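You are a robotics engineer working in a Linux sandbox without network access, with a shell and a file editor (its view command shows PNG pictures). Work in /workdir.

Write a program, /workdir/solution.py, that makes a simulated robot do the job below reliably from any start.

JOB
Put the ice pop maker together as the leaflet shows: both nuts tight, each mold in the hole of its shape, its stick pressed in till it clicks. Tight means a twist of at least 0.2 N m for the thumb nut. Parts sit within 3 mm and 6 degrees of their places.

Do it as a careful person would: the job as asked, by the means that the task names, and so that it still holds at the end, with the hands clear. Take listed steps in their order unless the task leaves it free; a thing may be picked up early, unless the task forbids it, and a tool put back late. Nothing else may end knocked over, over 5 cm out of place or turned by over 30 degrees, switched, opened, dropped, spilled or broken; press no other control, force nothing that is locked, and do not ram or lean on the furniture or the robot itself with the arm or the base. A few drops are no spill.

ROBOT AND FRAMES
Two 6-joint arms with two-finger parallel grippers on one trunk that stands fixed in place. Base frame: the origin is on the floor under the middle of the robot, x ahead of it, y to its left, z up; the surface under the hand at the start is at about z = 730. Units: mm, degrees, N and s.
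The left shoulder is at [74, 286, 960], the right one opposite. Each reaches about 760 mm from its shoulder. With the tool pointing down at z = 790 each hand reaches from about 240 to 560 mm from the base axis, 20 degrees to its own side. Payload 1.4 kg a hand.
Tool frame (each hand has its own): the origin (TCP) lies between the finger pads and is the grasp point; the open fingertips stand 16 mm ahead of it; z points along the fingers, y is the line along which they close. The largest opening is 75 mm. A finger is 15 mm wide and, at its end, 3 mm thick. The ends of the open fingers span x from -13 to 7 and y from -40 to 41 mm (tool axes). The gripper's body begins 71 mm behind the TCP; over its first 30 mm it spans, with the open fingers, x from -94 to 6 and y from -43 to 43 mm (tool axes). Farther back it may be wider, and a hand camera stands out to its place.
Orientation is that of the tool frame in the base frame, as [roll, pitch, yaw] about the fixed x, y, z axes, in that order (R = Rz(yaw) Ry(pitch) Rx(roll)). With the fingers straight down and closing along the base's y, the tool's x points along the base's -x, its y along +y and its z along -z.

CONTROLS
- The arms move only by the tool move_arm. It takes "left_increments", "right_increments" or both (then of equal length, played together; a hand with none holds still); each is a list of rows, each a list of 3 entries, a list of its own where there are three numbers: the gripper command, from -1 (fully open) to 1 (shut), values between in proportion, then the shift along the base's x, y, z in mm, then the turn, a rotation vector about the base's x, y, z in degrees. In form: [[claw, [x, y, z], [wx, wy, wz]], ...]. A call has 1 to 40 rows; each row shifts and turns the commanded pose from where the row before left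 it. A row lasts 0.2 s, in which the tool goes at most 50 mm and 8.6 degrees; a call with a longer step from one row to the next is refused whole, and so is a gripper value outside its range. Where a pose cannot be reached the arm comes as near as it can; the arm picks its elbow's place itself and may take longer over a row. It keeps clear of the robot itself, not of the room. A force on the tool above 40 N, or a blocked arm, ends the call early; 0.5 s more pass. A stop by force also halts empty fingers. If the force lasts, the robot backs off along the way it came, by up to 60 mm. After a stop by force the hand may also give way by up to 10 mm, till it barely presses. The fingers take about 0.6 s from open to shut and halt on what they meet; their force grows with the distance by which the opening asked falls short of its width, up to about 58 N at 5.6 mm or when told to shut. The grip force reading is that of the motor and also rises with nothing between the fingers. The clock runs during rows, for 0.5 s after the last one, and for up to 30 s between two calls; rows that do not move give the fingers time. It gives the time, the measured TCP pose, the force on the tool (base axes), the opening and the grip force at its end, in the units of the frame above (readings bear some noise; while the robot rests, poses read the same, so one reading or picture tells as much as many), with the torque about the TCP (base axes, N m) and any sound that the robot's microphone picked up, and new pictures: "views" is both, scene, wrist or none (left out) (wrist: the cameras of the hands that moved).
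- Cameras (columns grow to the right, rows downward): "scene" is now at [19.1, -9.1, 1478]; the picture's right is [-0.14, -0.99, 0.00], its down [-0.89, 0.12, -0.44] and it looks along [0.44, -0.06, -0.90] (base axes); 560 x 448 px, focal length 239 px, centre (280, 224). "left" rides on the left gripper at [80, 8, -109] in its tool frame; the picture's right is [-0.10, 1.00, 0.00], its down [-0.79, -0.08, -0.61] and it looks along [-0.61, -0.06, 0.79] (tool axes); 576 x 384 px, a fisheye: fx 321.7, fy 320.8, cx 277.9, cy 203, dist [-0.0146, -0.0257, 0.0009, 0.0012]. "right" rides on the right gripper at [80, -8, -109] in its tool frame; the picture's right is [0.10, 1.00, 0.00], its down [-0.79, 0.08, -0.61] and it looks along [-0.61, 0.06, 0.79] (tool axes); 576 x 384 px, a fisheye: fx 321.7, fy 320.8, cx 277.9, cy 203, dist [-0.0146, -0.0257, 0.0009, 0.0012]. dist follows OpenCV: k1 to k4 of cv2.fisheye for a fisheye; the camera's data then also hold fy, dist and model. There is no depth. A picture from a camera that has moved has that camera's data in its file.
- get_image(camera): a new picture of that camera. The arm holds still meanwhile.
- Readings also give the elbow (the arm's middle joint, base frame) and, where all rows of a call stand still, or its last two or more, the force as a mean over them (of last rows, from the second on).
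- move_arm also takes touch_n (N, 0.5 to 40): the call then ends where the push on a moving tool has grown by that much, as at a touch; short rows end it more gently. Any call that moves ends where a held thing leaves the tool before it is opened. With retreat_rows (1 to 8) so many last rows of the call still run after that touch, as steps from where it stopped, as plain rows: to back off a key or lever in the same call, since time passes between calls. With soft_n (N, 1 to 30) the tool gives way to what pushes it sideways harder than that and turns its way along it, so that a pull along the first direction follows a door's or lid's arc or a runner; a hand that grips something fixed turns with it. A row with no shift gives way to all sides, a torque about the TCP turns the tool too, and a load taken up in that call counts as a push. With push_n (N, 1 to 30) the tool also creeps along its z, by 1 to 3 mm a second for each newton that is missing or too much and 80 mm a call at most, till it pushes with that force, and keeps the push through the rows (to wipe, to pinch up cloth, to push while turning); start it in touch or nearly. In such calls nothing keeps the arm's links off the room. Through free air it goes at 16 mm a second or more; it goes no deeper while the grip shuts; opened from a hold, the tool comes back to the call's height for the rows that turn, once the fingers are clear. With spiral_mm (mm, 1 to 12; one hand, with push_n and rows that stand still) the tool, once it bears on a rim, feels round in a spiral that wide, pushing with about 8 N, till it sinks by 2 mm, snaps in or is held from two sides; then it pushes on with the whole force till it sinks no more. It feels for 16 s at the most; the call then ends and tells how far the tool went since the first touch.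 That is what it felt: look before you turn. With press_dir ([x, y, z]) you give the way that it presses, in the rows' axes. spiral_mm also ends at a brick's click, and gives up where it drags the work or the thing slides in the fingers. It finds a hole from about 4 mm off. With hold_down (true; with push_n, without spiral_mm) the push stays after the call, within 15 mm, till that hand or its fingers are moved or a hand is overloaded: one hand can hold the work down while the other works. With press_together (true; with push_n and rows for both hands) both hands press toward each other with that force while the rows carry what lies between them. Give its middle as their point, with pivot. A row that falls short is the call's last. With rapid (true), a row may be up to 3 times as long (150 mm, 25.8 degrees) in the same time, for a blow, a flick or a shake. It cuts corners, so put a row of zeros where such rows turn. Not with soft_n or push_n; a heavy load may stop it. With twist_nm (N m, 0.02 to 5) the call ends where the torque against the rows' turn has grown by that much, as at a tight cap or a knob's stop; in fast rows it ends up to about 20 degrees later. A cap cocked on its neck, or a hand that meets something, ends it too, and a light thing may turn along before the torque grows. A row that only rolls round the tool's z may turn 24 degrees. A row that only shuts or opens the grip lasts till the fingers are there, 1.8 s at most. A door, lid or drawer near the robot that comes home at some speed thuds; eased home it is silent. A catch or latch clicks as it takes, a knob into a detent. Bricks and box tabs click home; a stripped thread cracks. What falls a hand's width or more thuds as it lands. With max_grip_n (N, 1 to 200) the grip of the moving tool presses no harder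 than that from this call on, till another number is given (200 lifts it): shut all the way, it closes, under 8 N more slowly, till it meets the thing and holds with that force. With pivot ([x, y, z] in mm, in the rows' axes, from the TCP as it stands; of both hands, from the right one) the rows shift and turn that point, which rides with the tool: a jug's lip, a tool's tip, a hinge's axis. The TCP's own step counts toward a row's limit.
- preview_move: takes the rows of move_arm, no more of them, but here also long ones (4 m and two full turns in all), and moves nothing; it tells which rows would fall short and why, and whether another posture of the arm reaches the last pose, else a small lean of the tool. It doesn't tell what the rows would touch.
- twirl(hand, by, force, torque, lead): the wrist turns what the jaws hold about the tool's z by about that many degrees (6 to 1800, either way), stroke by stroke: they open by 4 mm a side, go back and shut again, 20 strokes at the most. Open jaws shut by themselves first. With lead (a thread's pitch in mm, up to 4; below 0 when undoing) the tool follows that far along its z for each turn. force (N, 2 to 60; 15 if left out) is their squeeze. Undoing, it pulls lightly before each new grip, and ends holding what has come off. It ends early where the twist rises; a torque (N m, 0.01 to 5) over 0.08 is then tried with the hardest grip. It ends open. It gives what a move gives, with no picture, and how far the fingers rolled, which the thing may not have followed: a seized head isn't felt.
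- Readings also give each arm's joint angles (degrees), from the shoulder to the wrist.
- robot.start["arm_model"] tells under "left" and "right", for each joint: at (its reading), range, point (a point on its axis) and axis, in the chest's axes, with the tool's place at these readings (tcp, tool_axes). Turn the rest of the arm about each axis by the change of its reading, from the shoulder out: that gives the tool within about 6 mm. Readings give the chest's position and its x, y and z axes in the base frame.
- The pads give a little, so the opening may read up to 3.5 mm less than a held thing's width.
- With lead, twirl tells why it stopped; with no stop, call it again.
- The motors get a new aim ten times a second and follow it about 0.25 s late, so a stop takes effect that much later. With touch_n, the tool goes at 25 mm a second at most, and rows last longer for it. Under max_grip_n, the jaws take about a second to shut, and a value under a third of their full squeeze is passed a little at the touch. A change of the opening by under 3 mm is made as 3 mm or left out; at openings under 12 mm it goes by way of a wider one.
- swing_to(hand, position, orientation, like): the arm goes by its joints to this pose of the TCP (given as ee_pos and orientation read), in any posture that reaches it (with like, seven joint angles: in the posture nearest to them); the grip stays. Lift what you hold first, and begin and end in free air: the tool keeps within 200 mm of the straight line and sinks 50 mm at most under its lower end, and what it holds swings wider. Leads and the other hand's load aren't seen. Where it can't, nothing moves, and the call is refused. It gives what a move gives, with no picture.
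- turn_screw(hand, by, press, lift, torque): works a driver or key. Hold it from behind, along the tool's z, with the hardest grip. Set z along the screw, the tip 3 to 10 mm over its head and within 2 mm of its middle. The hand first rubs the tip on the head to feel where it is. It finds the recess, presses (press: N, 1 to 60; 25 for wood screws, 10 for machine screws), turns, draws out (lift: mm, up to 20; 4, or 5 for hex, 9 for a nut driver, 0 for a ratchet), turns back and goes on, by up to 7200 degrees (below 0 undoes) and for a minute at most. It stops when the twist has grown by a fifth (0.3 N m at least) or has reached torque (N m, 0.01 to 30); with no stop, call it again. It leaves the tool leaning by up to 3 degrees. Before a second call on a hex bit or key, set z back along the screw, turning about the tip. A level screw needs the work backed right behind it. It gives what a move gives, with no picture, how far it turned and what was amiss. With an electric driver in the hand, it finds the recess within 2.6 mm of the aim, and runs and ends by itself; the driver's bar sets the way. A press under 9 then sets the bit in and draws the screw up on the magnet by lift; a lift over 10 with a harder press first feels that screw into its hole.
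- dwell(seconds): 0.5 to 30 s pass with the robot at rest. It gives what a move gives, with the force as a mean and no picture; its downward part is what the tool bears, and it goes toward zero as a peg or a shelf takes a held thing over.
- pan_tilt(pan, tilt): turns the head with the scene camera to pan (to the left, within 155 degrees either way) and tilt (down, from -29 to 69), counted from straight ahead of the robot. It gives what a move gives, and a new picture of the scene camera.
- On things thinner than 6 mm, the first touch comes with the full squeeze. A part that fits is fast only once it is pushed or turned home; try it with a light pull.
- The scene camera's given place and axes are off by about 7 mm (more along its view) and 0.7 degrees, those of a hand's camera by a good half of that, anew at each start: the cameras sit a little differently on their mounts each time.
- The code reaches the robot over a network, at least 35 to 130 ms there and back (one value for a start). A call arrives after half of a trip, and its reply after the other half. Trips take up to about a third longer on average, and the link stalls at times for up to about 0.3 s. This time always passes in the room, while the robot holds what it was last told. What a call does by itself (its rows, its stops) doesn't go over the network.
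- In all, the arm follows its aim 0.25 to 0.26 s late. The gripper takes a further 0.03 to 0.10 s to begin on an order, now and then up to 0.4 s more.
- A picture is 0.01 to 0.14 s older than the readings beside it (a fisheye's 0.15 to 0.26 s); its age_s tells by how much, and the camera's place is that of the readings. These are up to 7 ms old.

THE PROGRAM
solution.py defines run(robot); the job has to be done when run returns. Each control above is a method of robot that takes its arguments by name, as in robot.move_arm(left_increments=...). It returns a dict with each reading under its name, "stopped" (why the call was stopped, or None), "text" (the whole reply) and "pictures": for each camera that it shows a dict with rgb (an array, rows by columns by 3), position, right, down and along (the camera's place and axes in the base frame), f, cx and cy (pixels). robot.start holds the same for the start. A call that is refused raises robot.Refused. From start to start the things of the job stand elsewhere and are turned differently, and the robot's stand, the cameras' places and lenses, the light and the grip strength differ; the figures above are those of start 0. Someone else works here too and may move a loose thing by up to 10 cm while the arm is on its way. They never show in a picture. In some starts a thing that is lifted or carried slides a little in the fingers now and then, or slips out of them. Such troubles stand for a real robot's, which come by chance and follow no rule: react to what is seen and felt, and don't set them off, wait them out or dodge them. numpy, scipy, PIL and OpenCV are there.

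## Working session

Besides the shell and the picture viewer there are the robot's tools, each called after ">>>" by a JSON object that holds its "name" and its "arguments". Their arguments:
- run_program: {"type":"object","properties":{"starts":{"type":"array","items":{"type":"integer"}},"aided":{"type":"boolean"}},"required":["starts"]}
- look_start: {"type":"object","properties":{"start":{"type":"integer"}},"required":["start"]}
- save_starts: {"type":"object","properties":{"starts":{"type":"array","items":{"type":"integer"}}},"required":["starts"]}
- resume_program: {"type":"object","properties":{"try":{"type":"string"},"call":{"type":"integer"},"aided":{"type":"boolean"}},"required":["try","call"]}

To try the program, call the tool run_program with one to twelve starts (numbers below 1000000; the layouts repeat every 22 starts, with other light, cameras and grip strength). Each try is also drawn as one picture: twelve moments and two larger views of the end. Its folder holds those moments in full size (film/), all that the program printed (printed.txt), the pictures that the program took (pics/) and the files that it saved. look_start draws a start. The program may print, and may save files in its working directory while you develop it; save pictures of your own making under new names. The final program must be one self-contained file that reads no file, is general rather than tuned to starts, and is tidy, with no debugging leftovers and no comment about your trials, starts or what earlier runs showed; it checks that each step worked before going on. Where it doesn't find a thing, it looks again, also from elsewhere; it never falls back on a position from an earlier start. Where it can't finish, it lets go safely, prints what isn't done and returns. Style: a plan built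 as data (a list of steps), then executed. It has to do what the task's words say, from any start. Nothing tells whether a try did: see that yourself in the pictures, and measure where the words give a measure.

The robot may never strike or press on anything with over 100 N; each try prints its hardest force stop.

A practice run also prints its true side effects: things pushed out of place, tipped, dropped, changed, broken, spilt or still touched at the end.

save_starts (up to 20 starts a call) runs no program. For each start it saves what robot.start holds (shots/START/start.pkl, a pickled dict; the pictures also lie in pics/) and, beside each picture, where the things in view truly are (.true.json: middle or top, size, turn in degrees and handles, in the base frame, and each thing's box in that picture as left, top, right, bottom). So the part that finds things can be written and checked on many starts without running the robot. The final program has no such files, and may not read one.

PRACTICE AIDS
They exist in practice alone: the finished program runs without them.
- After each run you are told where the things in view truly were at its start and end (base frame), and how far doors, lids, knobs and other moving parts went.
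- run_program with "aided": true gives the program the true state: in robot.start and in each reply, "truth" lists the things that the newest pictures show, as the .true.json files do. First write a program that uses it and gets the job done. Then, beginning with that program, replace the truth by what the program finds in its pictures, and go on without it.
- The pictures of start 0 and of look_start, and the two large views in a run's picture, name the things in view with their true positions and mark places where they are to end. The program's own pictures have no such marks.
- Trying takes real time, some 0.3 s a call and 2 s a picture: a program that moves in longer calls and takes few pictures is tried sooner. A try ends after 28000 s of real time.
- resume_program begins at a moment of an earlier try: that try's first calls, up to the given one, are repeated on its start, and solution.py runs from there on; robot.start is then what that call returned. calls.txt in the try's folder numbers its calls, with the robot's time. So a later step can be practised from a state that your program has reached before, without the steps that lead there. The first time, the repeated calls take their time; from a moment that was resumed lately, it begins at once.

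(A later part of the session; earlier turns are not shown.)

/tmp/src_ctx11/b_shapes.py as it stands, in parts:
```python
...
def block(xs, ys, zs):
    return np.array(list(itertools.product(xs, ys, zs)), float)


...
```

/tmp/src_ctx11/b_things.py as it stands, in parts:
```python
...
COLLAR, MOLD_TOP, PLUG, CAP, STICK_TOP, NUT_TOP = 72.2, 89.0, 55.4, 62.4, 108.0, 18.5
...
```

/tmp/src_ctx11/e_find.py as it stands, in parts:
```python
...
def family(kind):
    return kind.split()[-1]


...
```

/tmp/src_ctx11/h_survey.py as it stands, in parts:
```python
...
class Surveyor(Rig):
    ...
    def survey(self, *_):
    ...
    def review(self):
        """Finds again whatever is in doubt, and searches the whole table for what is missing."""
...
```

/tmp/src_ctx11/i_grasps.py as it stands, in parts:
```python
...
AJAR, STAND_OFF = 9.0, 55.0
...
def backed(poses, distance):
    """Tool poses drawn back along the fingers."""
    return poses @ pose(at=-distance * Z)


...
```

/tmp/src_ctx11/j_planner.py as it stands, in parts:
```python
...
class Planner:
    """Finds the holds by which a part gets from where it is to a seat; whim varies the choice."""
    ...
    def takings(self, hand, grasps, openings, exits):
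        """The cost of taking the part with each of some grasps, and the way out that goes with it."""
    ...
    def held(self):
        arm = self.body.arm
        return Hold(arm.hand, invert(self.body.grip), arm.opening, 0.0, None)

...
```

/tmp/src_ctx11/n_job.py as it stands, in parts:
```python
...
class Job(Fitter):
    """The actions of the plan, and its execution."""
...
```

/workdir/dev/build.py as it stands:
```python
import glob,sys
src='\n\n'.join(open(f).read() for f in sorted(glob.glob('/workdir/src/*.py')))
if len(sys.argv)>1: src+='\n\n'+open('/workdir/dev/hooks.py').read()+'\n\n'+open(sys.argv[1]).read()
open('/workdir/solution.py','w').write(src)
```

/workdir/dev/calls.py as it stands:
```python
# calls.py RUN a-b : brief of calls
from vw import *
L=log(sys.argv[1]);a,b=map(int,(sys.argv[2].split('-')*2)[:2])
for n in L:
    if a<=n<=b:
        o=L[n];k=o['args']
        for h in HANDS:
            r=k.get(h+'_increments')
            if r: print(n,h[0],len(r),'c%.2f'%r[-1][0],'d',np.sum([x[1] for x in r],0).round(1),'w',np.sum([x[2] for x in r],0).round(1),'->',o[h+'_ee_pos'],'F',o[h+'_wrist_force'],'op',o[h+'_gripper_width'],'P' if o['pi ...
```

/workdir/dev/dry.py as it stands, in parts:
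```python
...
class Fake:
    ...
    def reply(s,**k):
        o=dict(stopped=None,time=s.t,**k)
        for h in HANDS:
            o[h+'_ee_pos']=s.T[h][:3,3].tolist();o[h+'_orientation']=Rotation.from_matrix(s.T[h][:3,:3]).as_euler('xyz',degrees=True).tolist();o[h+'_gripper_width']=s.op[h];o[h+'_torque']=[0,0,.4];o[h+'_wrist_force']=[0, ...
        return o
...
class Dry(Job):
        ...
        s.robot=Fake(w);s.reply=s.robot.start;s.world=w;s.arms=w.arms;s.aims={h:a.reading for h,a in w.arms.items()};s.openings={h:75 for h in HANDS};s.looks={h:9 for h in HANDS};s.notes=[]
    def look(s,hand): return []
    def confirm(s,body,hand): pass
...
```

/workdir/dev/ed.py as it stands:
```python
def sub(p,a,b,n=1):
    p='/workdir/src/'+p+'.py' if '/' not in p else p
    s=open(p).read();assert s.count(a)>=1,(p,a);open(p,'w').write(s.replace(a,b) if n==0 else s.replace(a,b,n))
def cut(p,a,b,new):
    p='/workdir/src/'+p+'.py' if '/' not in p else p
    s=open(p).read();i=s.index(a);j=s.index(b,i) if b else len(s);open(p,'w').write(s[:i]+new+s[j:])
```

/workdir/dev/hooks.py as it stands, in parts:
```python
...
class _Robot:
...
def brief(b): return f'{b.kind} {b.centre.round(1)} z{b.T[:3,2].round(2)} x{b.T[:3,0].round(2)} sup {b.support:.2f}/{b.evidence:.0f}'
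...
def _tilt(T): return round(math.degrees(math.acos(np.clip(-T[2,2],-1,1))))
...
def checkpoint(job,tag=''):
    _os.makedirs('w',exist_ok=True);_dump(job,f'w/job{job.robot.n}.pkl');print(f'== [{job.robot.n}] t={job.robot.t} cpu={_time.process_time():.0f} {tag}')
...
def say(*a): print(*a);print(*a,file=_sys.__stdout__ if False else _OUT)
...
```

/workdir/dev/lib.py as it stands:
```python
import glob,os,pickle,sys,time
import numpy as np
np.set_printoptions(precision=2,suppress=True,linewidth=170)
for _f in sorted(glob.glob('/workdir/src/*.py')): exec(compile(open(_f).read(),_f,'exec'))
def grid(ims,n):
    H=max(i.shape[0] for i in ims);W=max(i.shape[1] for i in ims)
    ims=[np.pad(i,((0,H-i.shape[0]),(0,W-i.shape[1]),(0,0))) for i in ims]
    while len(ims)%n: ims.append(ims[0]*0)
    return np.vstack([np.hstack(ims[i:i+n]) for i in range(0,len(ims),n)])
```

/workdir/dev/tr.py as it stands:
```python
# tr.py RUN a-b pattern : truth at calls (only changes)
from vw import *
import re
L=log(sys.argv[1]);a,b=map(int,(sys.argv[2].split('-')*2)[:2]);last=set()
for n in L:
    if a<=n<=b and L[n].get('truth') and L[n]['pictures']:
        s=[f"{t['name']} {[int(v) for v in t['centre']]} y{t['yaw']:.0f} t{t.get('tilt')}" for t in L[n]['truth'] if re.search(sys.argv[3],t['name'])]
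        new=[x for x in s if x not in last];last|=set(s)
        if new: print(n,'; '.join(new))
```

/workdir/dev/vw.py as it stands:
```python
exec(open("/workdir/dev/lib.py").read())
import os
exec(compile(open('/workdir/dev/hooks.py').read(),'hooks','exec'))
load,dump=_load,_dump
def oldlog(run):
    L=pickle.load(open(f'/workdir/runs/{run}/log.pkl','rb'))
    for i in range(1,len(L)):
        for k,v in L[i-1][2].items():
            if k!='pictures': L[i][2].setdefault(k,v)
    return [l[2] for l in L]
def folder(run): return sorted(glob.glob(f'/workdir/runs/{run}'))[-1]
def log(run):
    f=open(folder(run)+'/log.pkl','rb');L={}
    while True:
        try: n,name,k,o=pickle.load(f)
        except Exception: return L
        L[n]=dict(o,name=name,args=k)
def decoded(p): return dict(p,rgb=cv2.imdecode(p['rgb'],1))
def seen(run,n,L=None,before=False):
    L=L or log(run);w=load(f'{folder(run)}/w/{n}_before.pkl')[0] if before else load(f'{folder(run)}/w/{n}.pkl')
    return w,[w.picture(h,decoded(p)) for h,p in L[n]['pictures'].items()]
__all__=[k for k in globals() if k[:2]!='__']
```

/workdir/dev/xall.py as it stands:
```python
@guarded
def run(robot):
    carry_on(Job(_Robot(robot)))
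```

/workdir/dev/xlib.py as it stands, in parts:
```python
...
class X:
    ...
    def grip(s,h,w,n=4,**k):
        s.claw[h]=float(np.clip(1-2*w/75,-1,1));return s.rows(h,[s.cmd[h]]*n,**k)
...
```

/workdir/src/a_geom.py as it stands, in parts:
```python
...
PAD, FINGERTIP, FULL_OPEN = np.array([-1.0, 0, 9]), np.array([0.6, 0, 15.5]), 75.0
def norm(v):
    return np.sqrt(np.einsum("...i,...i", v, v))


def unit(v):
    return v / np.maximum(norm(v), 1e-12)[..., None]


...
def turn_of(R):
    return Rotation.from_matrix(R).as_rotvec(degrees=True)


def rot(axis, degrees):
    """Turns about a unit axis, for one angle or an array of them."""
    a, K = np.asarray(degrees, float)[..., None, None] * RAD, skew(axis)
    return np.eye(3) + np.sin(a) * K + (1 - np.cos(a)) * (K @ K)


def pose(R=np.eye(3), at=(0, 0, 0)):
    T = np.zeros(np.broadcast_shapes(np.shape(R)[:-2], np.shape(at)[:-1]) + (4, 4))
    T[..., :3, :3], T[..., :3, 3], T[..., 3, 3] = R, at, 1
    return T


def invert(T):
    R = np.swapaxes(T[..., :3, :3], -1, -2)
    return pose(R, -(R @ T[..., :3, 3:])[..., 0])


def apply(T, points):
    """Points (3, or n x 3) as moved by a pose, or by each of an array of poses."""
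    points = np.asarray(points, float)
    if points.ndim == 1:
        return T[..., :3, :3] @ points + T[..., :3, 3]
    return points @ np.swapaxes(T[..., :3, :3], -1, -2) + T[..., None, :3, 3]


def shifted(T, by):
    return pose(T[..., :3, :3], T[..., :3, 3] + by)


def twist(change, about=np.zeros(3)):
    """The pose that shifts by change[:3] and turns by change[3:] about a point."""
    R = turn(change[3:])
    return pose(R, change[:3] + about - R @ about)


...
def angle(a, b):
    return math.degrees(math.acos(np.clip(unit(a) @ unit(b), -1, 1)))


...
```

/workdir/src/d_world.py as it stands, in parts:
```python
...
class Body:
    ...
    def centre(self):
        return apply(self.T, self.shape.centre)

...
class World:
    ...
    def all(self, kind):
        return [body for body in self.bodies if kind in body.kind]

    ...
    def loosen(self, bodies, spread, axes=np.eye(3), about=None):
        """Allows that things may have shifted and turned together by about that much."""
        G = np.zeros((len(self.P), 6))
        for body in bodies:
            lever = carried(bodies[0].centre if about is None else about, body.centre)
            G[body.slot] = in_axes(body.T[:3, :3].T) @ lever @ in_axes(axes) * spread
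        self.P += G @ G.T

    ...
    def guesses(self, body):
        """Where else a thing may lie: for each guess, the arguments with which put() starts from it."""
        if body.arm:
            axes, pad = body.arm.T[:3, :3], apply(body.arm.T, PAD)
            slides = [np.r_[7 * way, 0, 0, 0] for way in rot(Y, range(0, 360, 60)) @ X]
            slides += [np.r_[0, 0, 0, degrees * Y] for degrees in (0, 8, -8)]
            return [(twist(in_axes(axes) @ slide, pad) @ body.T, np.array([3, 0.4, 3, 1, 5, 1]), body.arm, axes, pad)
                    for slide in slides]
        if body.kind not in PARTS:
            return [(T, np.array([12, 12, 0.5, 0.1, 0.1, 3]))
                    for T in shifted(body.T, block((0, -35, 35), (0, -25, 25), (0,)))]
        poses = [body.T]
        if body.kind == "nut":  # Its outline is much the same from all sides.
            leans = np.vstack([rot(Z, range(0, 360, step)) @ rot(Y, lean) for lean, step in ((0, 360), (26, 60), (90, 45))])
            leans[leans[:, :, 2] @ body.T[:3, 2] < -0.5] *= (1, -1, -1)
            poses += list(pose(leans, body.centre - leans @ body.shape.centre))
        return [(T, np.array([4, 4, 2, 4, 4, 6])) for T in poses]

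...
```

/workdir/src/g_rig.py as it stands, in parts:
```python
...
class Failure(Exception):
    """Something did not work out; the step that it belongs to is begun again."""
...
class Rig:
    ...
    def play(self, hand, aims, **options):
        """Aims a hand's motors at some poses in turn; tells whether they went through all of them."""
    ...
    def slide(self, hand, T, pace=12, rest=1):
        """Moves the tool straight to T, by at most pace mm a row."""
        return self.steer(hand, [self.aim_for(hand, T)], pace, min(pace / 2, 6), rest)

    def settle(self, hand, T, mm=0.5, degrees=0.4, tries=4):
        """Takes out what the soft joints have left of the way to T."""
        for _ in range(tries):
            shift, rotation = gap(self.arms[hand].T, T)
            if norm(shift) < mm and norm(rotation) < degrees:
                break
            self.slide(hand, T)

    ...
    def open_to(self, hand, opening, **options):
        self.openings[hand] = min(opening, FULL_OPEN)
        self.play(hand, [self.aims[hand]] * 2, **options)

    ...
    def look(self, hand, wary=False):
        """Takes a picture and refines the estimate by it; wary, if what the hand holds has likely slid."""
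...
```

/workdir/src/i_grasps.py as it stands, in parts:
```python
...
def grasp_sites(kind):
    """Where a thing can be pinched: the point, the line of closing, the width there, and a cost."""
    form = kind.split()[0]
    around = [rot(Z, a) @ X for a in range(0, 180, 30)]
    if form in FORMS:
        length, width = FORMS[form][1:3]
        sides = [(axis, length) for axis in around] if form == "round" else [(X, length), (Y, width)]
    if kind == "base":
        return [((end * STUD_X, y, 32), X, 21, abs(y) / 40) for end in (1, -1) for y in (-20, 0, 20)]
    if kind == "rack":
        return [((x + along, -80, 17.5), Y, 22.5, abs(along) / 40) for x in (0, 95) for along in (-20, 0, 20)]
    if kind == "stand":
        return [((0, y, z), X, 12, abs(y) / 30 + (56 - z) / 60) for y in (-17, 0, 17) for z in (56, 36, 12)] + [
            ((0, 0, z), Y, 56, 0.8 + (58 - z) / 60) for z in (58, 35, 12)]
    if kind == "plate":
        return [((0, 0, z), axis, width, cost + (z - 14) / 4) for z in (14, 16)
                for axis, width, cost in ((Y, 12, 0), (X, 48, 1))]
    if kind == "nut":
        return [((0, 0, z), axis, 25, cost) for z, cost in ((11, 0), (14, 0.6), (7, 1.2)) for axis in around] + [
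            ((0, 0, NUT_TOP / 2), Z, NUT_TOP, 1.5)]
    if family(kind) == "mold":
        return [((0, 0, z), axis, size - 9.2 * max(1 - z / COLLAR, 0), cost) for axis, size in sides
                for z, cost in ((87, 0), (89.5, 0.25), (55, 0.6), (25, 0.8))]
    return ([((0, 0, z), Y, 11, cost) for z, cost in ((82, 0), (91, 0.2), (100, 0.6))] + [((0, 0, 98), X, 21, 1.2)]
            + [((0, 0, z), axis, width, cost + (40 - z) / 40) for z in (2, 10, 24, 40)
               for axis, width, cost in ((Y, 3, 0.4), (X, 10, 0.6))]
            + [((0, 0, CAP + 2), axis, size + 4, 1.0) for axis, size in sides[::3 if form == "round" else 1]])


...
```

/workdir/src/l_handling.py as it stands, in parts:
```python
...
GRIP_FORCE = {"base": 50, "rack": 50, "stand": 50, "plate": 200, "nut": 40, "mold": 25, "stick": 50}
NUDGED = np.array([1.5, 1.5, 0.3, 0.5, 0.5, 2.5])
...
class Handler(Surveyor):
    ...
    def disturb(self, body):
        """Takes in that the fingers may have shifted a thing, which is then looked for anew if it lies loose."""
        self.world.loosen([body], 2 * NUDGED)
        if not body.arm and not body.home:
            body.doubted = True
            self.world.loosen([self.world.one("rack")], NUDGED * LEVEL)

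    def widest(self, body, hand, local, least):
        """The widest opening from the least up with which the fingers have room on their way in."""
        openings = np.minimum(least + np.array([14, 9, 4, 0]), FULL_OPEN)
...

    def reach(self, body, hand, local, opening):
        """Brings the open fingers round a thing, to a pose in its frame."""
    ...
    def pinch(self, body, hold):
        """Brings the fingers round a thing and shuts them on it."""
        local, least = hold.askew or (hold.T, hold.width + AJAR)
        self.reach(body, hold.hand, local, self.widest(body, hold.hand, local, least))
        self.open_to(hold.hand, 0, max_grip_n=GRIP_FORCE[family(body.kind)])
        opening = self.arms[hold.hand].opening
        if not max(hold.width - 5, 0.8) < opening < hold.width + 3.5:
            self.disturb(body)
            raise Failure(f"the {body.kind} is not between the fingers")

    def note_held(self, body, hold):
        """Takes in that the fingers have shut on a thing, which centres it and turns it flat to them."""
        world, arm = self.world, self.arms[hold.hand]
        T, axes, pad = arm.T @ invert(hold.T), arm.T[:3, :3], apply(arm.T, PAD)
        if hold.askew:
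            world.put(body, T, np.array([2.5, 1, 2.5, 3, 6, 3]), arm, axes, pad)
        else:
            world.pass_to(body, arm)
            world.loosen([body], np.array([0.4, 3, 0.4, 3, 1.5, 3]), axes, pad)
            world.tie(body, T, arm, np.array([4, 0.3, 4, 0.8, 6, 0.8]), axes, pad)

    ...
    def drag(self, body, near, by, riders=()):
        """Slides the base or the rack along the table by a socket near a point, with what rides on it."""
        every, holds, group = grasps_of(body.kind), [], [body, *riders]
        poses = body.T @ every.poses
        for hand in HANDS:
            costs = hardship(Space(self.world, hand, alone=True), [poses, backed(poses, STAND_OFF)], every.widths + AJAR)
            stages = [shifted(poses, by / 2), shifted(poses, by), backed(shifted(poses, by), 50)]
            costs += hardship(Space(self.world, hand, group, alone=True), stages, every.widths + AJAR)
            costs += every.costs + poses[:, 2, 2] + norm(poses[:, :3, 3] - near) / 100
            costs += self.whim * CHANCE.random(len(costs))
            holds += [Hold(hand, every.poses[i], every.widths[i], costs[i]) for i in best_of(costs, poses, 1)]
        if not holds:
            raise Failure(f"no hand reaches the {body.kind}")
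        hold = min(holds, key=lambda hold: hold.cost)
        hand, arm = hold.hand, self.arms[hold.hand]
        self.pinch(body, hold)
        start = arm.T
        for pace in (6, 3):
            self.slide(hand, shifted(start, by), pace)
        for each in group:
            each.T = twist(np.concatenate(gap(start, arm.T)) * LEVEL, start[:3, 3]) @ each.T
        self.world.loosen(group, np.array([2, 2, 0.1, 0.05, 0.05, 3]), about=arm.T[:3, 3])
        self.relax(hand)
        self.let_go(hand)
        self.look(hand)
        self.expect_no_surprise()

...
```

>>> {"name": "run_program", "arguments": {"starts": [0,9], "aided": true}}

```text
start 0: the program ran to its end; ended at 494 s after 291 calls; force stops 0; side effects: none; picture: runs/033_start0/film.png
truly, at the start (base frame, mm): freezer base middle [440.0, -65.0, 747.0], turned -90.0 degrees; end stand middle [390.0, -450.0, 782.0], turned -90.0 degrees; end stand middle [485.0, -450.0, 782.0], turned -90.0 degrees; mold plate middle [390.0, 310.0, 761.0], turned 0.0 degrees; round mold middle [300.0, 200.0, 782.0], turned 0.0 degrees; round mold middle [300.0, 138.0, 782.0], turned 0.0 degrees; square mold middle [390.0, 200.0, 782.0], turned 0.0 degrees; square mold middle [390.0, 138.0, 782.0], turned 0.0 degrees; flat mold middle [480.0, 200.0, 782.0], turned 0.0 degrees; flat mold middle [480.0, 138.0, 782.0], turned 0.0 degrees; thumb nut middle [253.0, -460.0, 747.0], turned -173.0 degrees; thumb nut middle [247.0, -303.0, 747.0], turned -158.0 degrees; round pop stick middle [397.0, -408.0, 762.0], turned -39.0 degrees; round pop stick middle [243.0, -398.0, 761.0], turned -180.0 degrees; square pop stick middle [465.0, -355.0, 800.0], turned -90.0 degrees; square pop stick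 middle [200.0, -249.0, 753.0], turned 176.0 degrees
truly, at the end (base frame, mm): freezer base middle [440.0, -65.0, 747.0], turned -90.0 degrees; end stand middle [390.0, -450.0, 782.0], turned -90.0 degrees; end stand middle [485.0, -450.0, 782.0], turned -90.0 degrees; mold plate middle [390.0, 310.0, 761.0], turned 0.0 degrees; round mold middle [300.0, 200.0, 782.0], turned 0.0 degrees; round mold middle [337.0, 136.0, 785.0], turned 76.0 degrees; square mold middle [390.0, 200.0, 782.0], turned 0.0 degrees; square mold middle [390.0, 138.0, 782.0], turned 0.0 degrees; flat mold middle [480.0, 200.0, 782.0], turned 0.0 degrees; flat mold middle [480.0, 138.0, 782.0], turned 0.0 degrees; thumb nut middle [253.0, -460.0, 747.0], turned -173.0 degrees; thumb nut middle [247.0, -303.0, 747.0], turned -158.0 degrees; round pop stick middle [397.0, -408.0, 762.0], turned -39.0 degrees; round pop stick middle [243.0, -398.0, 761.0], turned -180.0 degrees; square pop stick middle [465.0, -355.0, 800.0], turned -90.0 degrees; square pop stick middle [200.0, -249.0, 753.0], turned 176.0 degrees
30 -1.1,10.2:38.4 0.1,6.8:38.4 2.7,11.5:38.2 -3.9,7.4:38.2 -2.1,9.1:38.2 -4.0,5.9:38.4 3.9,11.3:38.4 -5.3,9.4:38.4 -4.8,7.7:38.4 5.7,10.0:38.2 -7.8,8.2:38.2 -8.0,9.2:38.4 6.2,8.1:0.0
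15 0.0,9.4:38.6 -0.9,6.3:38.6 2.3,9.3:38.4 -3.1,6.7:38.6 -3.2,11.5:38.4 -4.3,6.6:38.6 3.5,7.4:38.4 -5.8,8.6:38.4 -5.2,6.0:38.4 7.1,9.0:38.2 -6.9,11.8:38.4 -7.6,6.2:38.9 8.1,8.6:38.2 -10.2,7.4:38.6 -8.5,8.8:38.6 -11.5,8.2:38.2 10.1,7.5:38.0 -13.0,7.7:38.0

start 9: the program ran to its end; ended at 592 s after 348 calls; force stops 0; side effects: none; picture: runs/033_start9/film.png
truly, at the start (base frame, mm): freezer base middle [540.0, -65.0, 747.0], turned -90.0 degrees; end stand middle [490.0, -450.0, 782.0], turned -90.0 degrees; end stand middle [585.0, -450.0, 782.0], turned -90.0 degrees; mold plate middle [490.0, 310.0, 761.0], turned 0.0 degrees; round mold middle [400.0, 200.0, 782.0], turned 0.0 degrees; round mold middle [400.0, 138.0, 782.0], turned 0.0 degrees; square mold middle [490.0, 200.0, 782.0], turned 0.0 degrees; square mold middle [470.0, 126.0, 782.0], turned -178.0 degrees; flat mold middle [580.0, 200.0, 782.0], turned 0.0 degrees; flat mold middle [580.0, 138.0, 782.0], turned 0.0 degrees; thumb nut middle [334.0, -319.0, 744.0], turned -8.0 degrees; thumb nut middle [366.0, -272.0, 747.0], turned 84.0 degrees; round pop stick middle [490.0, -280.0, 800.0], turned -90.0 degrees; round pop stick middle [433.0, -393.0, 762.0], turned 34.0 degrees; square pop stick middle [565.0, -355.0, 800.0], turned -90.0 degrees; square pop stick middle [415.0, -280.0, 800.0], turned -90.0 degrees
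truly, at the end (base frame, mm): freezer base middle [540.0, -65.0, 747.0], turned -90.0 degrees; end stand middle [490.0, -450.0, 782.0], turned -90.0 degrees; end stand middle [585.0, -450.0, 782.0], turned -90.0 degrees; mold plate middle [490.0, 310.0, 761.0], turned 0.0 degrees; round mold middle [399.0, 201.0, 782.0], turned 0.0 degrees; round mold middle [451.0, 165.0, 759.0], turned -91.0 degrees; square mold middle [515.0, 200.0, 784.0], turned 0.0 degrees; square mold middle [470.0, 125.0, 782.0], turned 180.0 degrees; flat mold middle [580.0, 200.0, 782.0], turned 0.0 degrees; flat mold middle [580.0, 138.0, 782.0], turned 0.0 degrees; thumb nut middle [334.0, -319.0, 744.0], turned -8.0 degrees; thumb nut middle [366.0, -272.0, 747.0], turned 84.0 degrees; round pop stick middle [490.0, -280.0, 800.0], turned -90.0 degrees; round pop stick middle [433.0, -393.0, 762.0], turned 34.0 degrees; square pop stick middle [565.0, -355.0, 800.0], turned -90.0 degrees; square pop stick middle [415.0, -280.0, 800.0], turned -90.0 degrees
30 -1.5,11.6:38.5 -1.9,5.2:38.5 1.5,8.6:38.5 -2.7,7.9:38.5 -2.1,11.5:38.5 -4.9,6.6:38.5 3.1,9.3:38.5 -4.0,8.5:38.5 -4.6,7.3:38.5 6.3,10.4:38.1 -6.9,9.2:38.1 -7.8,5.1:38.1 5.6,10.1:37.8 -9.9,6.8:38.1 -9.2,8.0:38.1 -11.2,8.4:38.1 8.9,8.8:0.0
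15 -1.5,10.6:38.5 -0.9,6.3:38.5 1.9,8.7:38.5 -2.9,6.4:38.5 -3.0,10.3:38.5 -4.9,8.2:38.5 3.9,10.8:38.1 -5.4,9.7:38.5 -5.1,5.2:38.5 4.9,8.3:38.1 -6.8,9.4:38.1 -6.9,6.4:38.5 7.3,6.9:38.1 -8.5,8.0:38.1 -9.6,6.6:38.1 -11.7,10.6:38.1 9.9,7.4:37.8 -13.9,8.8:37.8
```

```bash
cd /workdir/dev; cat > x24.py <<'EOF'
@guarded
def run(robot):
    job=Job(_Robot(robot));job.survey();checkpoint(job,'surveyed');w=job.world
    molds=sorted(w.all('round mold'),key=lambda b:b.centre[1])
    for k,b in enumerate(molds):
        pl=Planner(w,b);ev=pl.every;h='left';arm=job.arms[h]
        costs,_=pl.takings(h,ev,ev.widths+AJAR,[(0,[25*Z])])
        want=(30,15)[k]
        ok=[i for i in np.argsort(costs) if np.isfinite(costs[i]) and _tilt(b.T@ev.poses[i])==want and abs(apply(ev.poses[i],PAD)[2]-87)<.1 and (b.T@ev.poses[i])[2,0]<0]
        if not ok: say('no grasp');continue
        local=ev.poses[ok[0]];res=[]
        job.reach(b,h,local,63.)
        for dz,f in [(3,25),(4,25),(5,25),(6,25),(-2,6),(-3,6),(-4,6),(-5,6),(-6,6),(-1,25),(-2,25),(-3,25),(-4,25),(-5,25),(-6,25),(-8,25)]:
            T=shifted(b.T@local,dz*Z)
            job.slide(h,T,5);job.settle(h,T,.7,1,3)
            depth=lambda:89-apply(invert(b.T)@arm.T,block((-4.5,5.8),(0,),(15.5,)))[:,2].min()
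            d0=depth();job.play(h,[job.aims[h]]*3);d1=depth()
            job.open_to(h,0,max_grip_n=f);op=arm.opening
            res.append(f'{f}N {d0:.1f},{d1:.1f},{depth():.1f}:{op}')
            if dz>0 and op>30:
                job.slide(h,shifted(arm.T,12*Z),7);job.play(h,[job.aims[h]],views='wrist')
                tr=min([t for t in job.reply['truth'] if t['name']=='round mold'],key=lambda t:norm(np.array(t['centre'])-b.centre))
                res[-1]+=f' z{tr["centre"][2]:.0f}'
                job.slide(h,T,3)
            print(res[-1],brief(b))
            job.open_to(h,63.)
            if op<30 and dz<0: break
            job.slide(h,backed(b.T@local,35),6);w.loosen([b],NUDGED);job.look(h)
            if b.doubted: break
        say(want,*res,sep=' | ')
        job.slide(h,backed(arm.T,70),8)
        try: job.review()
        except Failure as f: say(f)
EOF
cd ..; python3 dev/build.py /workdir/dev/x24.py
```

```text
(no output)
```

>>> {"name": "run_program", "arguments": {"starts": [0,9], "aided": true}}

```text
start 0: the program ran to its end; ended at 306 s after 177 calls; force stops 0; side effects: none; picture: runs/034_start0/film.png
truly, at the start (base frame, mm): freezer base middle [440.0, -65.0, 747.0], turned -90.0 degrees; end stand middle [390.0, -450.0, 782.0], turned -90.0 degrees; end stand middle [485.0, -450.0, 782.0], turned -90.0 degrees; mold plate middle [390.0, 310.0, 761.0], turned 0.0 degrees; round mold middle [300.0, 200.0, 782.0], turned 0.0 degrees; round mold middle [300.0, 138.0, 782.0], turned 0.0 degrees; square mold middle [390.0, 200.0, 782.0], turned 0.0 degrees; square mold middle [390.0, 138.0, 782.0], turned 0.0 degrees; flat mold middle [480.0, 200.0, 782.0], turned 0.0 degrees; flat mold middle [480.0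, 138.0, 782.0], turned 0.0 degrees; thumb nut middle [253.0, -460.0, 747.0], turned -173.0 degrees; thumb nut middle [247.0, -303.0, 747.0], turned -158.0 degrees; round pop stick middle [397.0, -408.0, 762.0], turned -39.0 degrees; round pop stick middle [243.0, -398.0, 761.0], turned -180.0 degrees; square pop stick middle [465.0, -355.0, 800.0], turned -90.0 degrees; square pop stick middle [200.0, -249.0, 753.0], turned 176.0 degrees
truly, at the end (base frame, mm): freezer base middle [440.0, -65.0, 747.0], turned -90.0 degrees; end stand middle [390.0, -450.0, 782.0], turned -90.0 degrees; end stand middle [485.0, -450.0, 782.0], turned -90.0 degrees; mold plate middle [390.0, 310.0, 761.0], turned 0.0 degrees; round mold middle [300.0, 200.0, 782.0], turned 0.0 degrees; round mold middle [302.0, 136.0, 782.0], turned 15.0 degrees; square mold middle [390.0, 200.0, 782.0], turned 0.0 degrees; square mold middle [390.0, 138.0, 782.0], turned 0.0 degrees; flat mold middle [480.0, 200.0, 782.0], turned 0.0 degrees; flat mold middle [480.0, 138.0, 782.0], turned 0.0 degrees; thumb nut middle [253.0, -460.0, 747.0], turned -173.0 degrees; thumb nut middle [247.0, -303.0, 747.0], turned -158.0 degrees; round pop stick middle [397.0, -408.0, 762.0], turned -39.0 degrees; round pop stick middle [243.0, -398.0, 761.0], turned -180.0 degrees; square pop stick middle [465.0, -355.0, 800.0], turned -90.0 degrees; square pop stick middle [200.0, -249.0, 753.0], turned 176.0 degrees
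 in run
    try: f(robot)
         ~^^^^^^^
  File "solution.py", line 3187, in run
    say(want,*res,sep=' | ')
    ~~~^^^^^^^^^^^^^^^^^^^^^
TypeError: say() got an unexpected keyword argument 'sep'

start 9: the program ran to its end; ended at 185 s after 95 calls; force stops 0; side effects: pop mold round on the floor; picture: runs/034_start9/film.png
truly, at the start (base frame, mm): freezer base middle [540.0, -65.0, 747.0], turned -90.0 degrees; end stand middle [490.0, -450.0, 782.0], turned -90.0 degrees; end stand middle [585.0, -450.0, 782.0], turned -90.0 degrees; mold plate middle [490.0, 310.0, 761.0], turned 0.0 degrees; round mold middle [400.0, 200.0, 782.0], turned 0.0 degrees; round mold middle [400.0, 138.0, 782.0], turned 0.0 degrees; square mold middle [490.0, 200.0, 782.0], turned 0.0 degrees; square mold middle [470.0, 126.0, 782.0], turned -178.0 degrees; flat mold middle [580.0, 200.0, 782.0], turned 0.0 degrees; flat mold middle [580.0, 138.0, 782.0], turned 0.0 degrees; thumb nut middle [334.0, -319.0, 744.0], turned -8.0 degrees; thumb nut middle [366.0, -272.0, 747.0], turned 84.0 degrees; round pop stick middle [490.0, -280.0, 800.0], turned -90.0 degrees; round pop stick middle [433.0, -393.0, 762.0], turned 34.0 degrees; square pop stick middle [565.0, -355.0, 800.0], turned -90.0 degrees; square pop stick middle [415.0, -280.0, 800.0], turned -90.0 degrees
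truly, at the end (base frame, mm): freezer base middle [540.0, -65.0, 747.0], turned -90.0 degrees; end stand middle [490.0, -450.0, 782.0], turned -90.0 degrees; end stand middle [585.0, -450.0, 782.0], turned -90.0 degrees; mold plate middle [490.0, 310.0, 761.0], turned 0.0 degrees; round mold middle [400.0, 200.0, 782.0], turned 0.0 degrees; round mold middle [232.0, 432.0, 21.0], turned 0.0 degrees; square mold middle [490.0, 200.0, 782.0], turned 0.0 degrees; square mold middle [470.0, 126.0, 782.0], turned -178.0 degrees; flat mold middle [580.0, 200.0, 782.0], turned 0.0 degrees; flat mold middle [580.0, 138.0, 782.0], turned 0.0 degrees; thumb nut middle [334.0, -319.0, 744.0], turned -8.0 degrees; thumb nut middle [366.0, -272.0, 747.0], turned 84.0 degrees; round pop stick middle [490.0, -280.0, 800.0], turned -90.0 degrees; round pop stick middle [433.0, -393.0, 762.0], turned 34.0 degrees; square pop stick middle [565.0, -355.0, 800.0], turned -90.0 degrees; square pop stick middle [415.0, -280.0, 800.0], turned -90.0 degrees
 in run
    try: f(robot)
         ~^^^^^^^
  File "solution.py", line 3187, in run
    say(want,*res,sep=' | ')
    ~~~^^^^^^^^^^^^^^^^^^^^^
TypeError: say() got an unexpected keyword argument 'sep'
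```

```bash
cd /workdir; for s in 0 9; do grep -E "^[0-9]+N|heard|low" runs/034_start$s/out.txt | cut -c1-100; echo; done; cd dev; python3 calls.py 034_start9 72-92 | cut -c1-150; python3 tr.py 034_start9 60-95 'round mold'
```

```text
25N 8.2,8.2,7.4:39.1 z795 round mold [298.9 152.5 782.8] z[-0.  0.  1.] x[-0.21  0.98 -0.  ] sup 0.7
25N 6.5,6.5,6.9:38.9 z794 round mold [299.1 152.2 782.8] z[-0.  0.  1.] x[-0.19  0.98 -0.  ] sup 0.7
25N 6.0,6.1,7.2:38.9 z795 round mold [299.5 152.1 782.8] z[-0.  0.  1.] x[-0.19  0.98 -0.  ] sup 0.7
25N 5.4,5.3,3.3:37.8 z794 round mold [297.9 151.3 782.9] z[-0.  0.  1.] x[-0.19  0.98 -0.  ] sup 0.7
6N 13.2,13.1,11.3:38.6 round mold [300.5 150.  782.9] z[-0.  0.  1.] x[-0.21  0.98 -0.  ] sup 0.74/1
6N 14.0,14.0,12.9:38.4 round mold [300.4 150.3 782.9] z[-0.  0.  1.] x[-0.19  0.98 -0.  ] sup 0.73/1
6N 14.9,14.8,14.7:45.8 round mold [300.4 150.2 782.8] z[-0.  0.  1.] x[-0.21  0.98 -0.  ] sup 0.72/1
6N 15.7,15.7,17.1:46.0 round mold [300.7 149.9 782.8] z[-0.  0.  1.] x[-0.22  0.97 -0.  ] sup 0.71/1
6N 16.1,16.1,15.7:45.6 round mold [300.9 150.1 782.8] z[-0.  0.  1.] x[-0.24  0.97 -0.  ] sup 0.72/1
25N 11.4,11.4,11.5:38.2 round mold [300.7 150.3 782.8] z[-0.  0.  1.] x[-0.25  0.97 -0.  ] sup 0.72/
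25N 12.0,12.0,10.4:38.4 round mold [300.6 150.3 782.8] z[-0.  0.  1.] x[-0.27  0.96 -0.  ] sup 0.72/
25N 14.4,14.5,14.6:45.4 round mold [301.3 149.2 782.9] z[-0.  0.  1.] x[-0.26  0.97 -0.  ] sup 0.70/
25N 15.2,15.1,14.8:45.4 round mold [301.9 149.9 783. ] z[-0.  0.  1.] x[-0.25  0.97 -0.  ] sup 0.72/
25N 16.3,16.3,14.8:45.4 round mold [301.9 150.  782.9] z[-0.  0.  1.] x[-0.25  0.97 -0.  ] sup 0.72/
25N 16.8,16.8,16.7:45.6 round mold [302.  150.1 782.9] z[-0.  0.  1.] x[-0.28  0.96 -0.  ] sup 0.73/
25N 18.1,18.1,17.3:45.6 round mold [301.5 150.3 782.9] z[-0.  0.  1.] x[-0.28  0.96 -0.  ] sup 0.72/

25N 7.2,7.2,8.1:38.1 z793 round mold [403.  138.  782.5] z[0. 0. 1.] x[ 1.    0.01 -0.  ] sup 0.78/1
25N 7.5,7.5,7.9:38.1 z793 round mold [401.2 138.1 782.4] z[0. 0. 1.] x[ 1.    0.02 -0.  ] sup 0.75/1
25N 6.6,6.5,5.1:38.1 z794 round mold [399.8 138.6 782.5] z[0. 0. 1.] x[ 1.    0.01 -0.  ] sup 0.75/1
25N 4.7,4.7,5.9:38.1 z795 round mold [396.4 136.5 782.5] z[0. 0. 1.] x[ 1.    0.02 -0.  ] sup 0.76/1
6N 12.9,12.9,11.8:38.5 round mold [394.4 136.6 782.5] z[0. 0. 1.] x[ 1.    0.02 -0.  ] sup 0.72/149
  [94] heard: thud [[0.2, -0.1, 0.1]]
6N 16.0,16.0,12.9:0.0 round mold [394.7 137.1 782.5] z[ 0. -0.  1.] x[ 1.    0.05 -0.  ] sup 0.73/14

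72 l 3 c-0.68 d [0. 0. 0.] w [0. 0. 0.] -> [394.5, 140.9, 834.6] F [-0.2, 0.3, -0.2] op 63.0   
73 l 2 c1.00 d [0. 0. 0.] w [0. 0. 0.] -> [394.8, 140.7, 833.4] F [0.5, 1.3, -0.2] op 38.1   
74 l 4 c1.00 d [ 0.5 -0.3 15.8] w [-0.1 -0.4  0. ] -> [394.1, 140.8, 845.7] F [0.8, 0.4, -1.1] op 38.1   
75 l 1 c1.00 d [0. 0. 0.] w [0. 0. 0.] -> [394.2, 140.8, 845.7] F [-0.3, 0.3, -0.5] op 38.1 P  
76 l 7 c1.00 d [ -2.4   3.2 -15.8] w [-0.1  0.7  0. ] -> [393.2, 142.5, 835.7] F [-0.1, -0.6, 1.5] op 38.1   
77 l 2 c-0.68 d [0. 0. 0.] w [0. 0. 0.] -> [393.5, 142.1, 835.8] F [0.2, 0.9, 0.4] op 63.0   
78 l 7 c-0.68 d [-8.2 14.8 27. ] w [-0.5 -0.2 -0.3] -> [385.1, 157.2, 858.1] F [0.2, 0.5, -1.0] op 63.0   
79 l 1 c-0.68 d [0. 0. 0.] w [0. 0. 0.] -> [385.1, 157.3, 858.1] F [-0.1, -0.4, -1.0] op 63.0 P  
80 l 9 c-0.68 d [  4.2 -16.5 -35.8] w [0.5 0.4 0.4] -> [390.9, 141.6, 826.3] F [-0.6, 0.5, 1.2] op 63.0   
81 l 2 c-0.68 d [ 1.9 -0.8 -0. ] w [ 0.3 -0.3  0.2] -> [389.8, 141.6, 824.3] F [-0.7, -0.2, -0.8] op 63.0   
82 l 2 c-0.68 d [ 3.1 -0.7  3.1] w [ 0.  -0.8  0.3] -> [393.1, 140.5, 825.6] F [-1.9, -0.4, 0.1] op 63.0   
83 l 2 c-0.68 d [-1.3  2.9  0.6] w [-0.5  0.3 -0. ] -> [393.3, 141.7, 826.1] F [1.7, -1.0, 0.0] op 63.0   
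84 l 3 c-0.68 d [0. 0. 0.] w [0. 0. 0.] -> [393.2, 141.6, 826.1] F [1.2, -0.2, -0.1] op 63.0   
85 l 2 c1.00 d [0. 0. 0.] w [0. 0. 0.] -> [392.3, 143.0, 827.2] F [1.6, -0.8, -1.0] op 38.5   
86 l 2 c-0.68 d [0. 0. 0.] w [0. 0. 0.] -> [392.3, 143.2, 827.2] F [-1.0, 0.1, -0.3] op 62.6   
87 l 8 c-0.68 d [-8.1 14.2 34.7] w [-0.2 -0.2 -0.1] -> [383.5, 156.0, 858.6] F [-0.6, -0.5, -0.9] op 62.6   
88 l 1 c-0.68 d [0. 0. 0.] w [0. 0. 0.] -> [383.5, 156.0, 858.6] F [-0.8, 0.1, -1.0] op 62.6 P  
89 l 10 c-0.68 d [  6.  -14.7 -38.1] w [0.6 0.6 1. ] -> [390.0, 143.3, 825.3] F [-0.5, 0.8, 0.3] op 62.6   
90 l 2 c-0.68 d [ 2.6 -2.  -0.3] w [-0.1 -0.1  0.5] -> [394.2, 139.6, 825.0] F [1.3, 0.1, 0.2] op 62.6   
91 l 2 c-0.68 d [-2.1  4.8  0.7] w [ 0.3  0.1 -0. ] -> [391.9, 142.7, 823.5] F [1.0, -0.7, 0.3] op 62.6   
92 l 2 c-0.68 d [1.2 0.2 2. ] w [-0.2  0.  -0.1] -> [390.8, 144.8, 823.1] F [-0.6, -0.4, -1.0] op 62.6   
65 round mold [400, 200, 782] y0 t0; round mold [397, 139, 794] y0 t2
69 round mold [393, 136, 782] y0 t0
75 round mold [393, 136, 795] y0 t1
79 round mold [391, 137, 782] y0 t0
88 round mold [392, 137, 782] y0 t0
```

```bash
cd /workdir/dev; cat > t90.py <<'EOF'
from vw import *
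import re
for d in sorted(glob.glob('/workdir/runs/028_start*')+glob.glob('/workdir/runs/03[02]_start*')):
    run=os.path.basename(d);ks=sorted(int(f[:-4]) for f in os.listdir(d+'/w') if f[:-4].isdigit());prev=None;out=[];n=0;depths=[]
    for k in ks:
        w=load(f'{d}/w/{k}.pkl');held=[(h,a.load) for h,a in w.arms.items() if a.load]
        if len(held)!=1: prev=None;continue
        h,b=held[0];p=apply(invert(b.grip),PAD)
        if prev and prev[0]==(h,b.kind):
            n+=1;s=p-prev[1];r=norm(turn_of(b.grip[:3,:3]@prev[2][:3,:3].T))
            if norm(s)>3.2 or r>6 and 'round' not in b.kind and b.kind!='nut': out.append(f'{k} {b.kind} {s.round()} {r:.0f}')
        prev=(h,b.kind),p,b.grip
    print(run,n,*out,sep=' | ')
EOF
python3 t90.py; grep -n -B6 -A3 "slipped" ../runs/028_start1/out.txt | cut -c1-160 | head -30
```

```text
028_start1 | 17
028_start18 | 40
028_start2 | 41
028_start3 | 42 | 550 square mold [ 3. -0. -1.] 1
028_start5 | 49 | 261 nut [ 2. -5.  2.] 15 | 311 nut [ 2. -2.  5.] 17
030_start10 | 39 | 377 square mold [ 1. -6. -1.] 3 | 816 square stick [1. 1. 4.] 16
030_start11 | 41 | 556 flat mold [-7.  1. -0.] 24 | 575 flat mold [ 3.  0. -3.] 2 | 591 flat mold [-6.  0. 14.] 4
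030_start16 | 39
030_start20 | 44 | 842 square stick [ 1. -1.  0.] 11
030_start7 | 42 | 667 flat stick [ 3. -2. -2.] 2 | 801 square stick [ 3. -1.  1.] 1
030_start8 | 41
032_start0 | 49 | 41 stand [-0. -2. -3.] 1 | 637 round stick [ 5.  2. -3.] 9 | 986 flat stick [-1. -3.  2.] 1
032_start25 | 31 | 115 flat stick [ 3.  0. -2.] 1 | 129 flat stick [3. 1. 2.] 4 | 257 stand [ 0. -4. -1.] 11 | 271 stand [ 0. -5. -4.] 1 | 326 stand [-0.  2.  4.] 5 | 339 stand [-1.  4. -1.] 2 | 370 stand [-1.  3.  0.] 1 | 384 stand [ 0. -6. -2.] 0 | 477 stand [-0.  4. -1.] 3 | 514 stand [-1. -3.  4.] 6
032_start36 | 47 | 124 round stick [ 1. -0. -4.] 2 | 229 plate [0. 0. 3.] 0 | 782 flat stick [4. 0. 5.] 1
032_start38 | 44 | 532 round stick [ 2.  1. -3.] 2
032_start4 | 36
032_start6 | 36 | 628 round stick [ 1.  0. -3.] 0
95-== [439] t=908.1 cpu=65 place near round mold #0
96-  [439] pinch round mold at [352. 200. 782.] left w40 z87 t15 c0.0 exit [ 0.  0. 25.]
97-  [446] pinch -> opening 39.1
98-  [449] take -> sup 0.65/130 off plan [ 1.7  1.9 -1.5 -1.4  0.5  0.3]
99-  [449] insert t16
100-  [450] stopped: stopped in row 6 (left hand): the held thing left the tool; the commanded pose is now the measured one
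101:place near round mold, attempt 1: the round mold has slipped out of the left hand
102-  [451] heard: thud [[-0.7, 0.7, -1.0]]
103-  [452] find_again round mold [324.6 145.5 750. ] z[ 0.08 -0.05  1.  ] x[ 0.72  0.7  -0.03] sup 0.65/130
104-  [456] low ['round mold 0.00/101?']
```

```bash
cd /workdir/dev; cat > /tmp/e3.py <<'EOF'
from ed import *
sub('i_grasps','''    if family(kind) == "mold":
        return [((0, 0, z), axis, size - 9.2 * max(1 - z / COLLAR, 0), cost) for axis, size in sides
                for z, cost in ((87, 0), (89.5, 0.25), (55, 0.6), (25, 0.8))]''','''    if family(kind) == "mold":
        lip = 88.5 if form == "round" else 87.5  # Fingertips that graze a round collar squeeze the mold out.
        return [((0, 0, z), axis, size - 9.2 * max(1 - z / COLLAR, 0), cost) for axis, size in sides
                for z, cost in ((lip, 0), (90, 0.4), (55, 0.6), (25, 0.8))]''')
cut('d_world','''            leans = np.vstack([rot(Z, range(0, 360, step))''','''        return [(T, np.array([4, 4, 2, 4, 4, 6]))''','''            own, leans = body.T[:3, 2], ((0, 360), (26, 60), (90, 45))
            for axis in np.vstack([rot(Z, range(0, 360, step)) @ rot(Y, lean) @ Z for lean, step in leans]):
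                axis = -axis if axis @ own < -0.5 else axis
                poses.append(twist(np.r_[0, 0, 0, unit(np.cross(own, axis)) * angle(own, axis)], body.centre) @ body.T)
''')
cut('l_handling','''        self.open_to(hold.hand, 0, max_grip_n=GRIP''','''    def note_held''','''        self.open_to(hand, 0, max_grip_n=GRIP_FORCE[family(body.kind)])
        if family(body.kind) == "mold" and hold.T[2, 3] > COLLAR and arm.opening > hold.width + 3.5:
            self.open_to(hand, arm.opening + AJAR)
            self.settle(hand, arm.T @ pose(at=3.5 * hold.T[2, :3]), 1.5, 1.2, 2)
            self.open_to(hand, 0)
        if not max(hold.width - 5, 0.8) < arm.opening < hold.width + 3.5:
            self.disturb(body)
            raise Failure(f"the {body.kind} is not between the fingers")

''')
sub('l_handling','''        local, least = hold.askew or (hold.T, hold.width + AJAR)
        self.reach(body, hold.hand, local, self.widest(body, hold.hand, local, least))
''','''        hand, arm = hold.hand, self.arms[hold.hand]
        local, least = hold.askew or (hold.T, hold.width + AJAR)
        self.reach(body, hand, local, self.widest(body, hand, local, least))
''')
sub('l_handling','''        """Brings the fingers round a thing and shuts them on it."""''','''        """Brings the fingers round a thing and shuts them on it; higher up if they meet a mold's collar."""''')
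sub('dry.py'.join(['/workdir/dev/','']),'def look(s,hand): return []','def look(s,hand,wary=False): return []')
EOF
PYTHONPATH=. python3 /tmp/e3.py
export OMP_NUM_THREADS=1 OPENBLAS_NUM_THREADS=1; (timeout 550 python3 dry.py 9 > /tmp/d1.txt 2>&1 & timeout 550 python3 dry.py 21 > /tmp/d2.txt 2>&1; wait); tail -n 8 /tmp/d1.txt /tmp/d2.txt | cut -c1-400
```

```text
==> /tmp/d1.txt <==
layout 9
  LEFT [] cpu 109 sim 764

==> /tmp/d2.txt <==
layout 21
  plug near round stick: rw3t16c6.6 over lw11t88c0.3 >roun t15 Prt20 (18s) | 
  LEFT [] cpu 146 sim 795
```

```bash
cd /workdir; python3 dev/build.py /workdir/dev/xall.py
```

```text
(no output)
```

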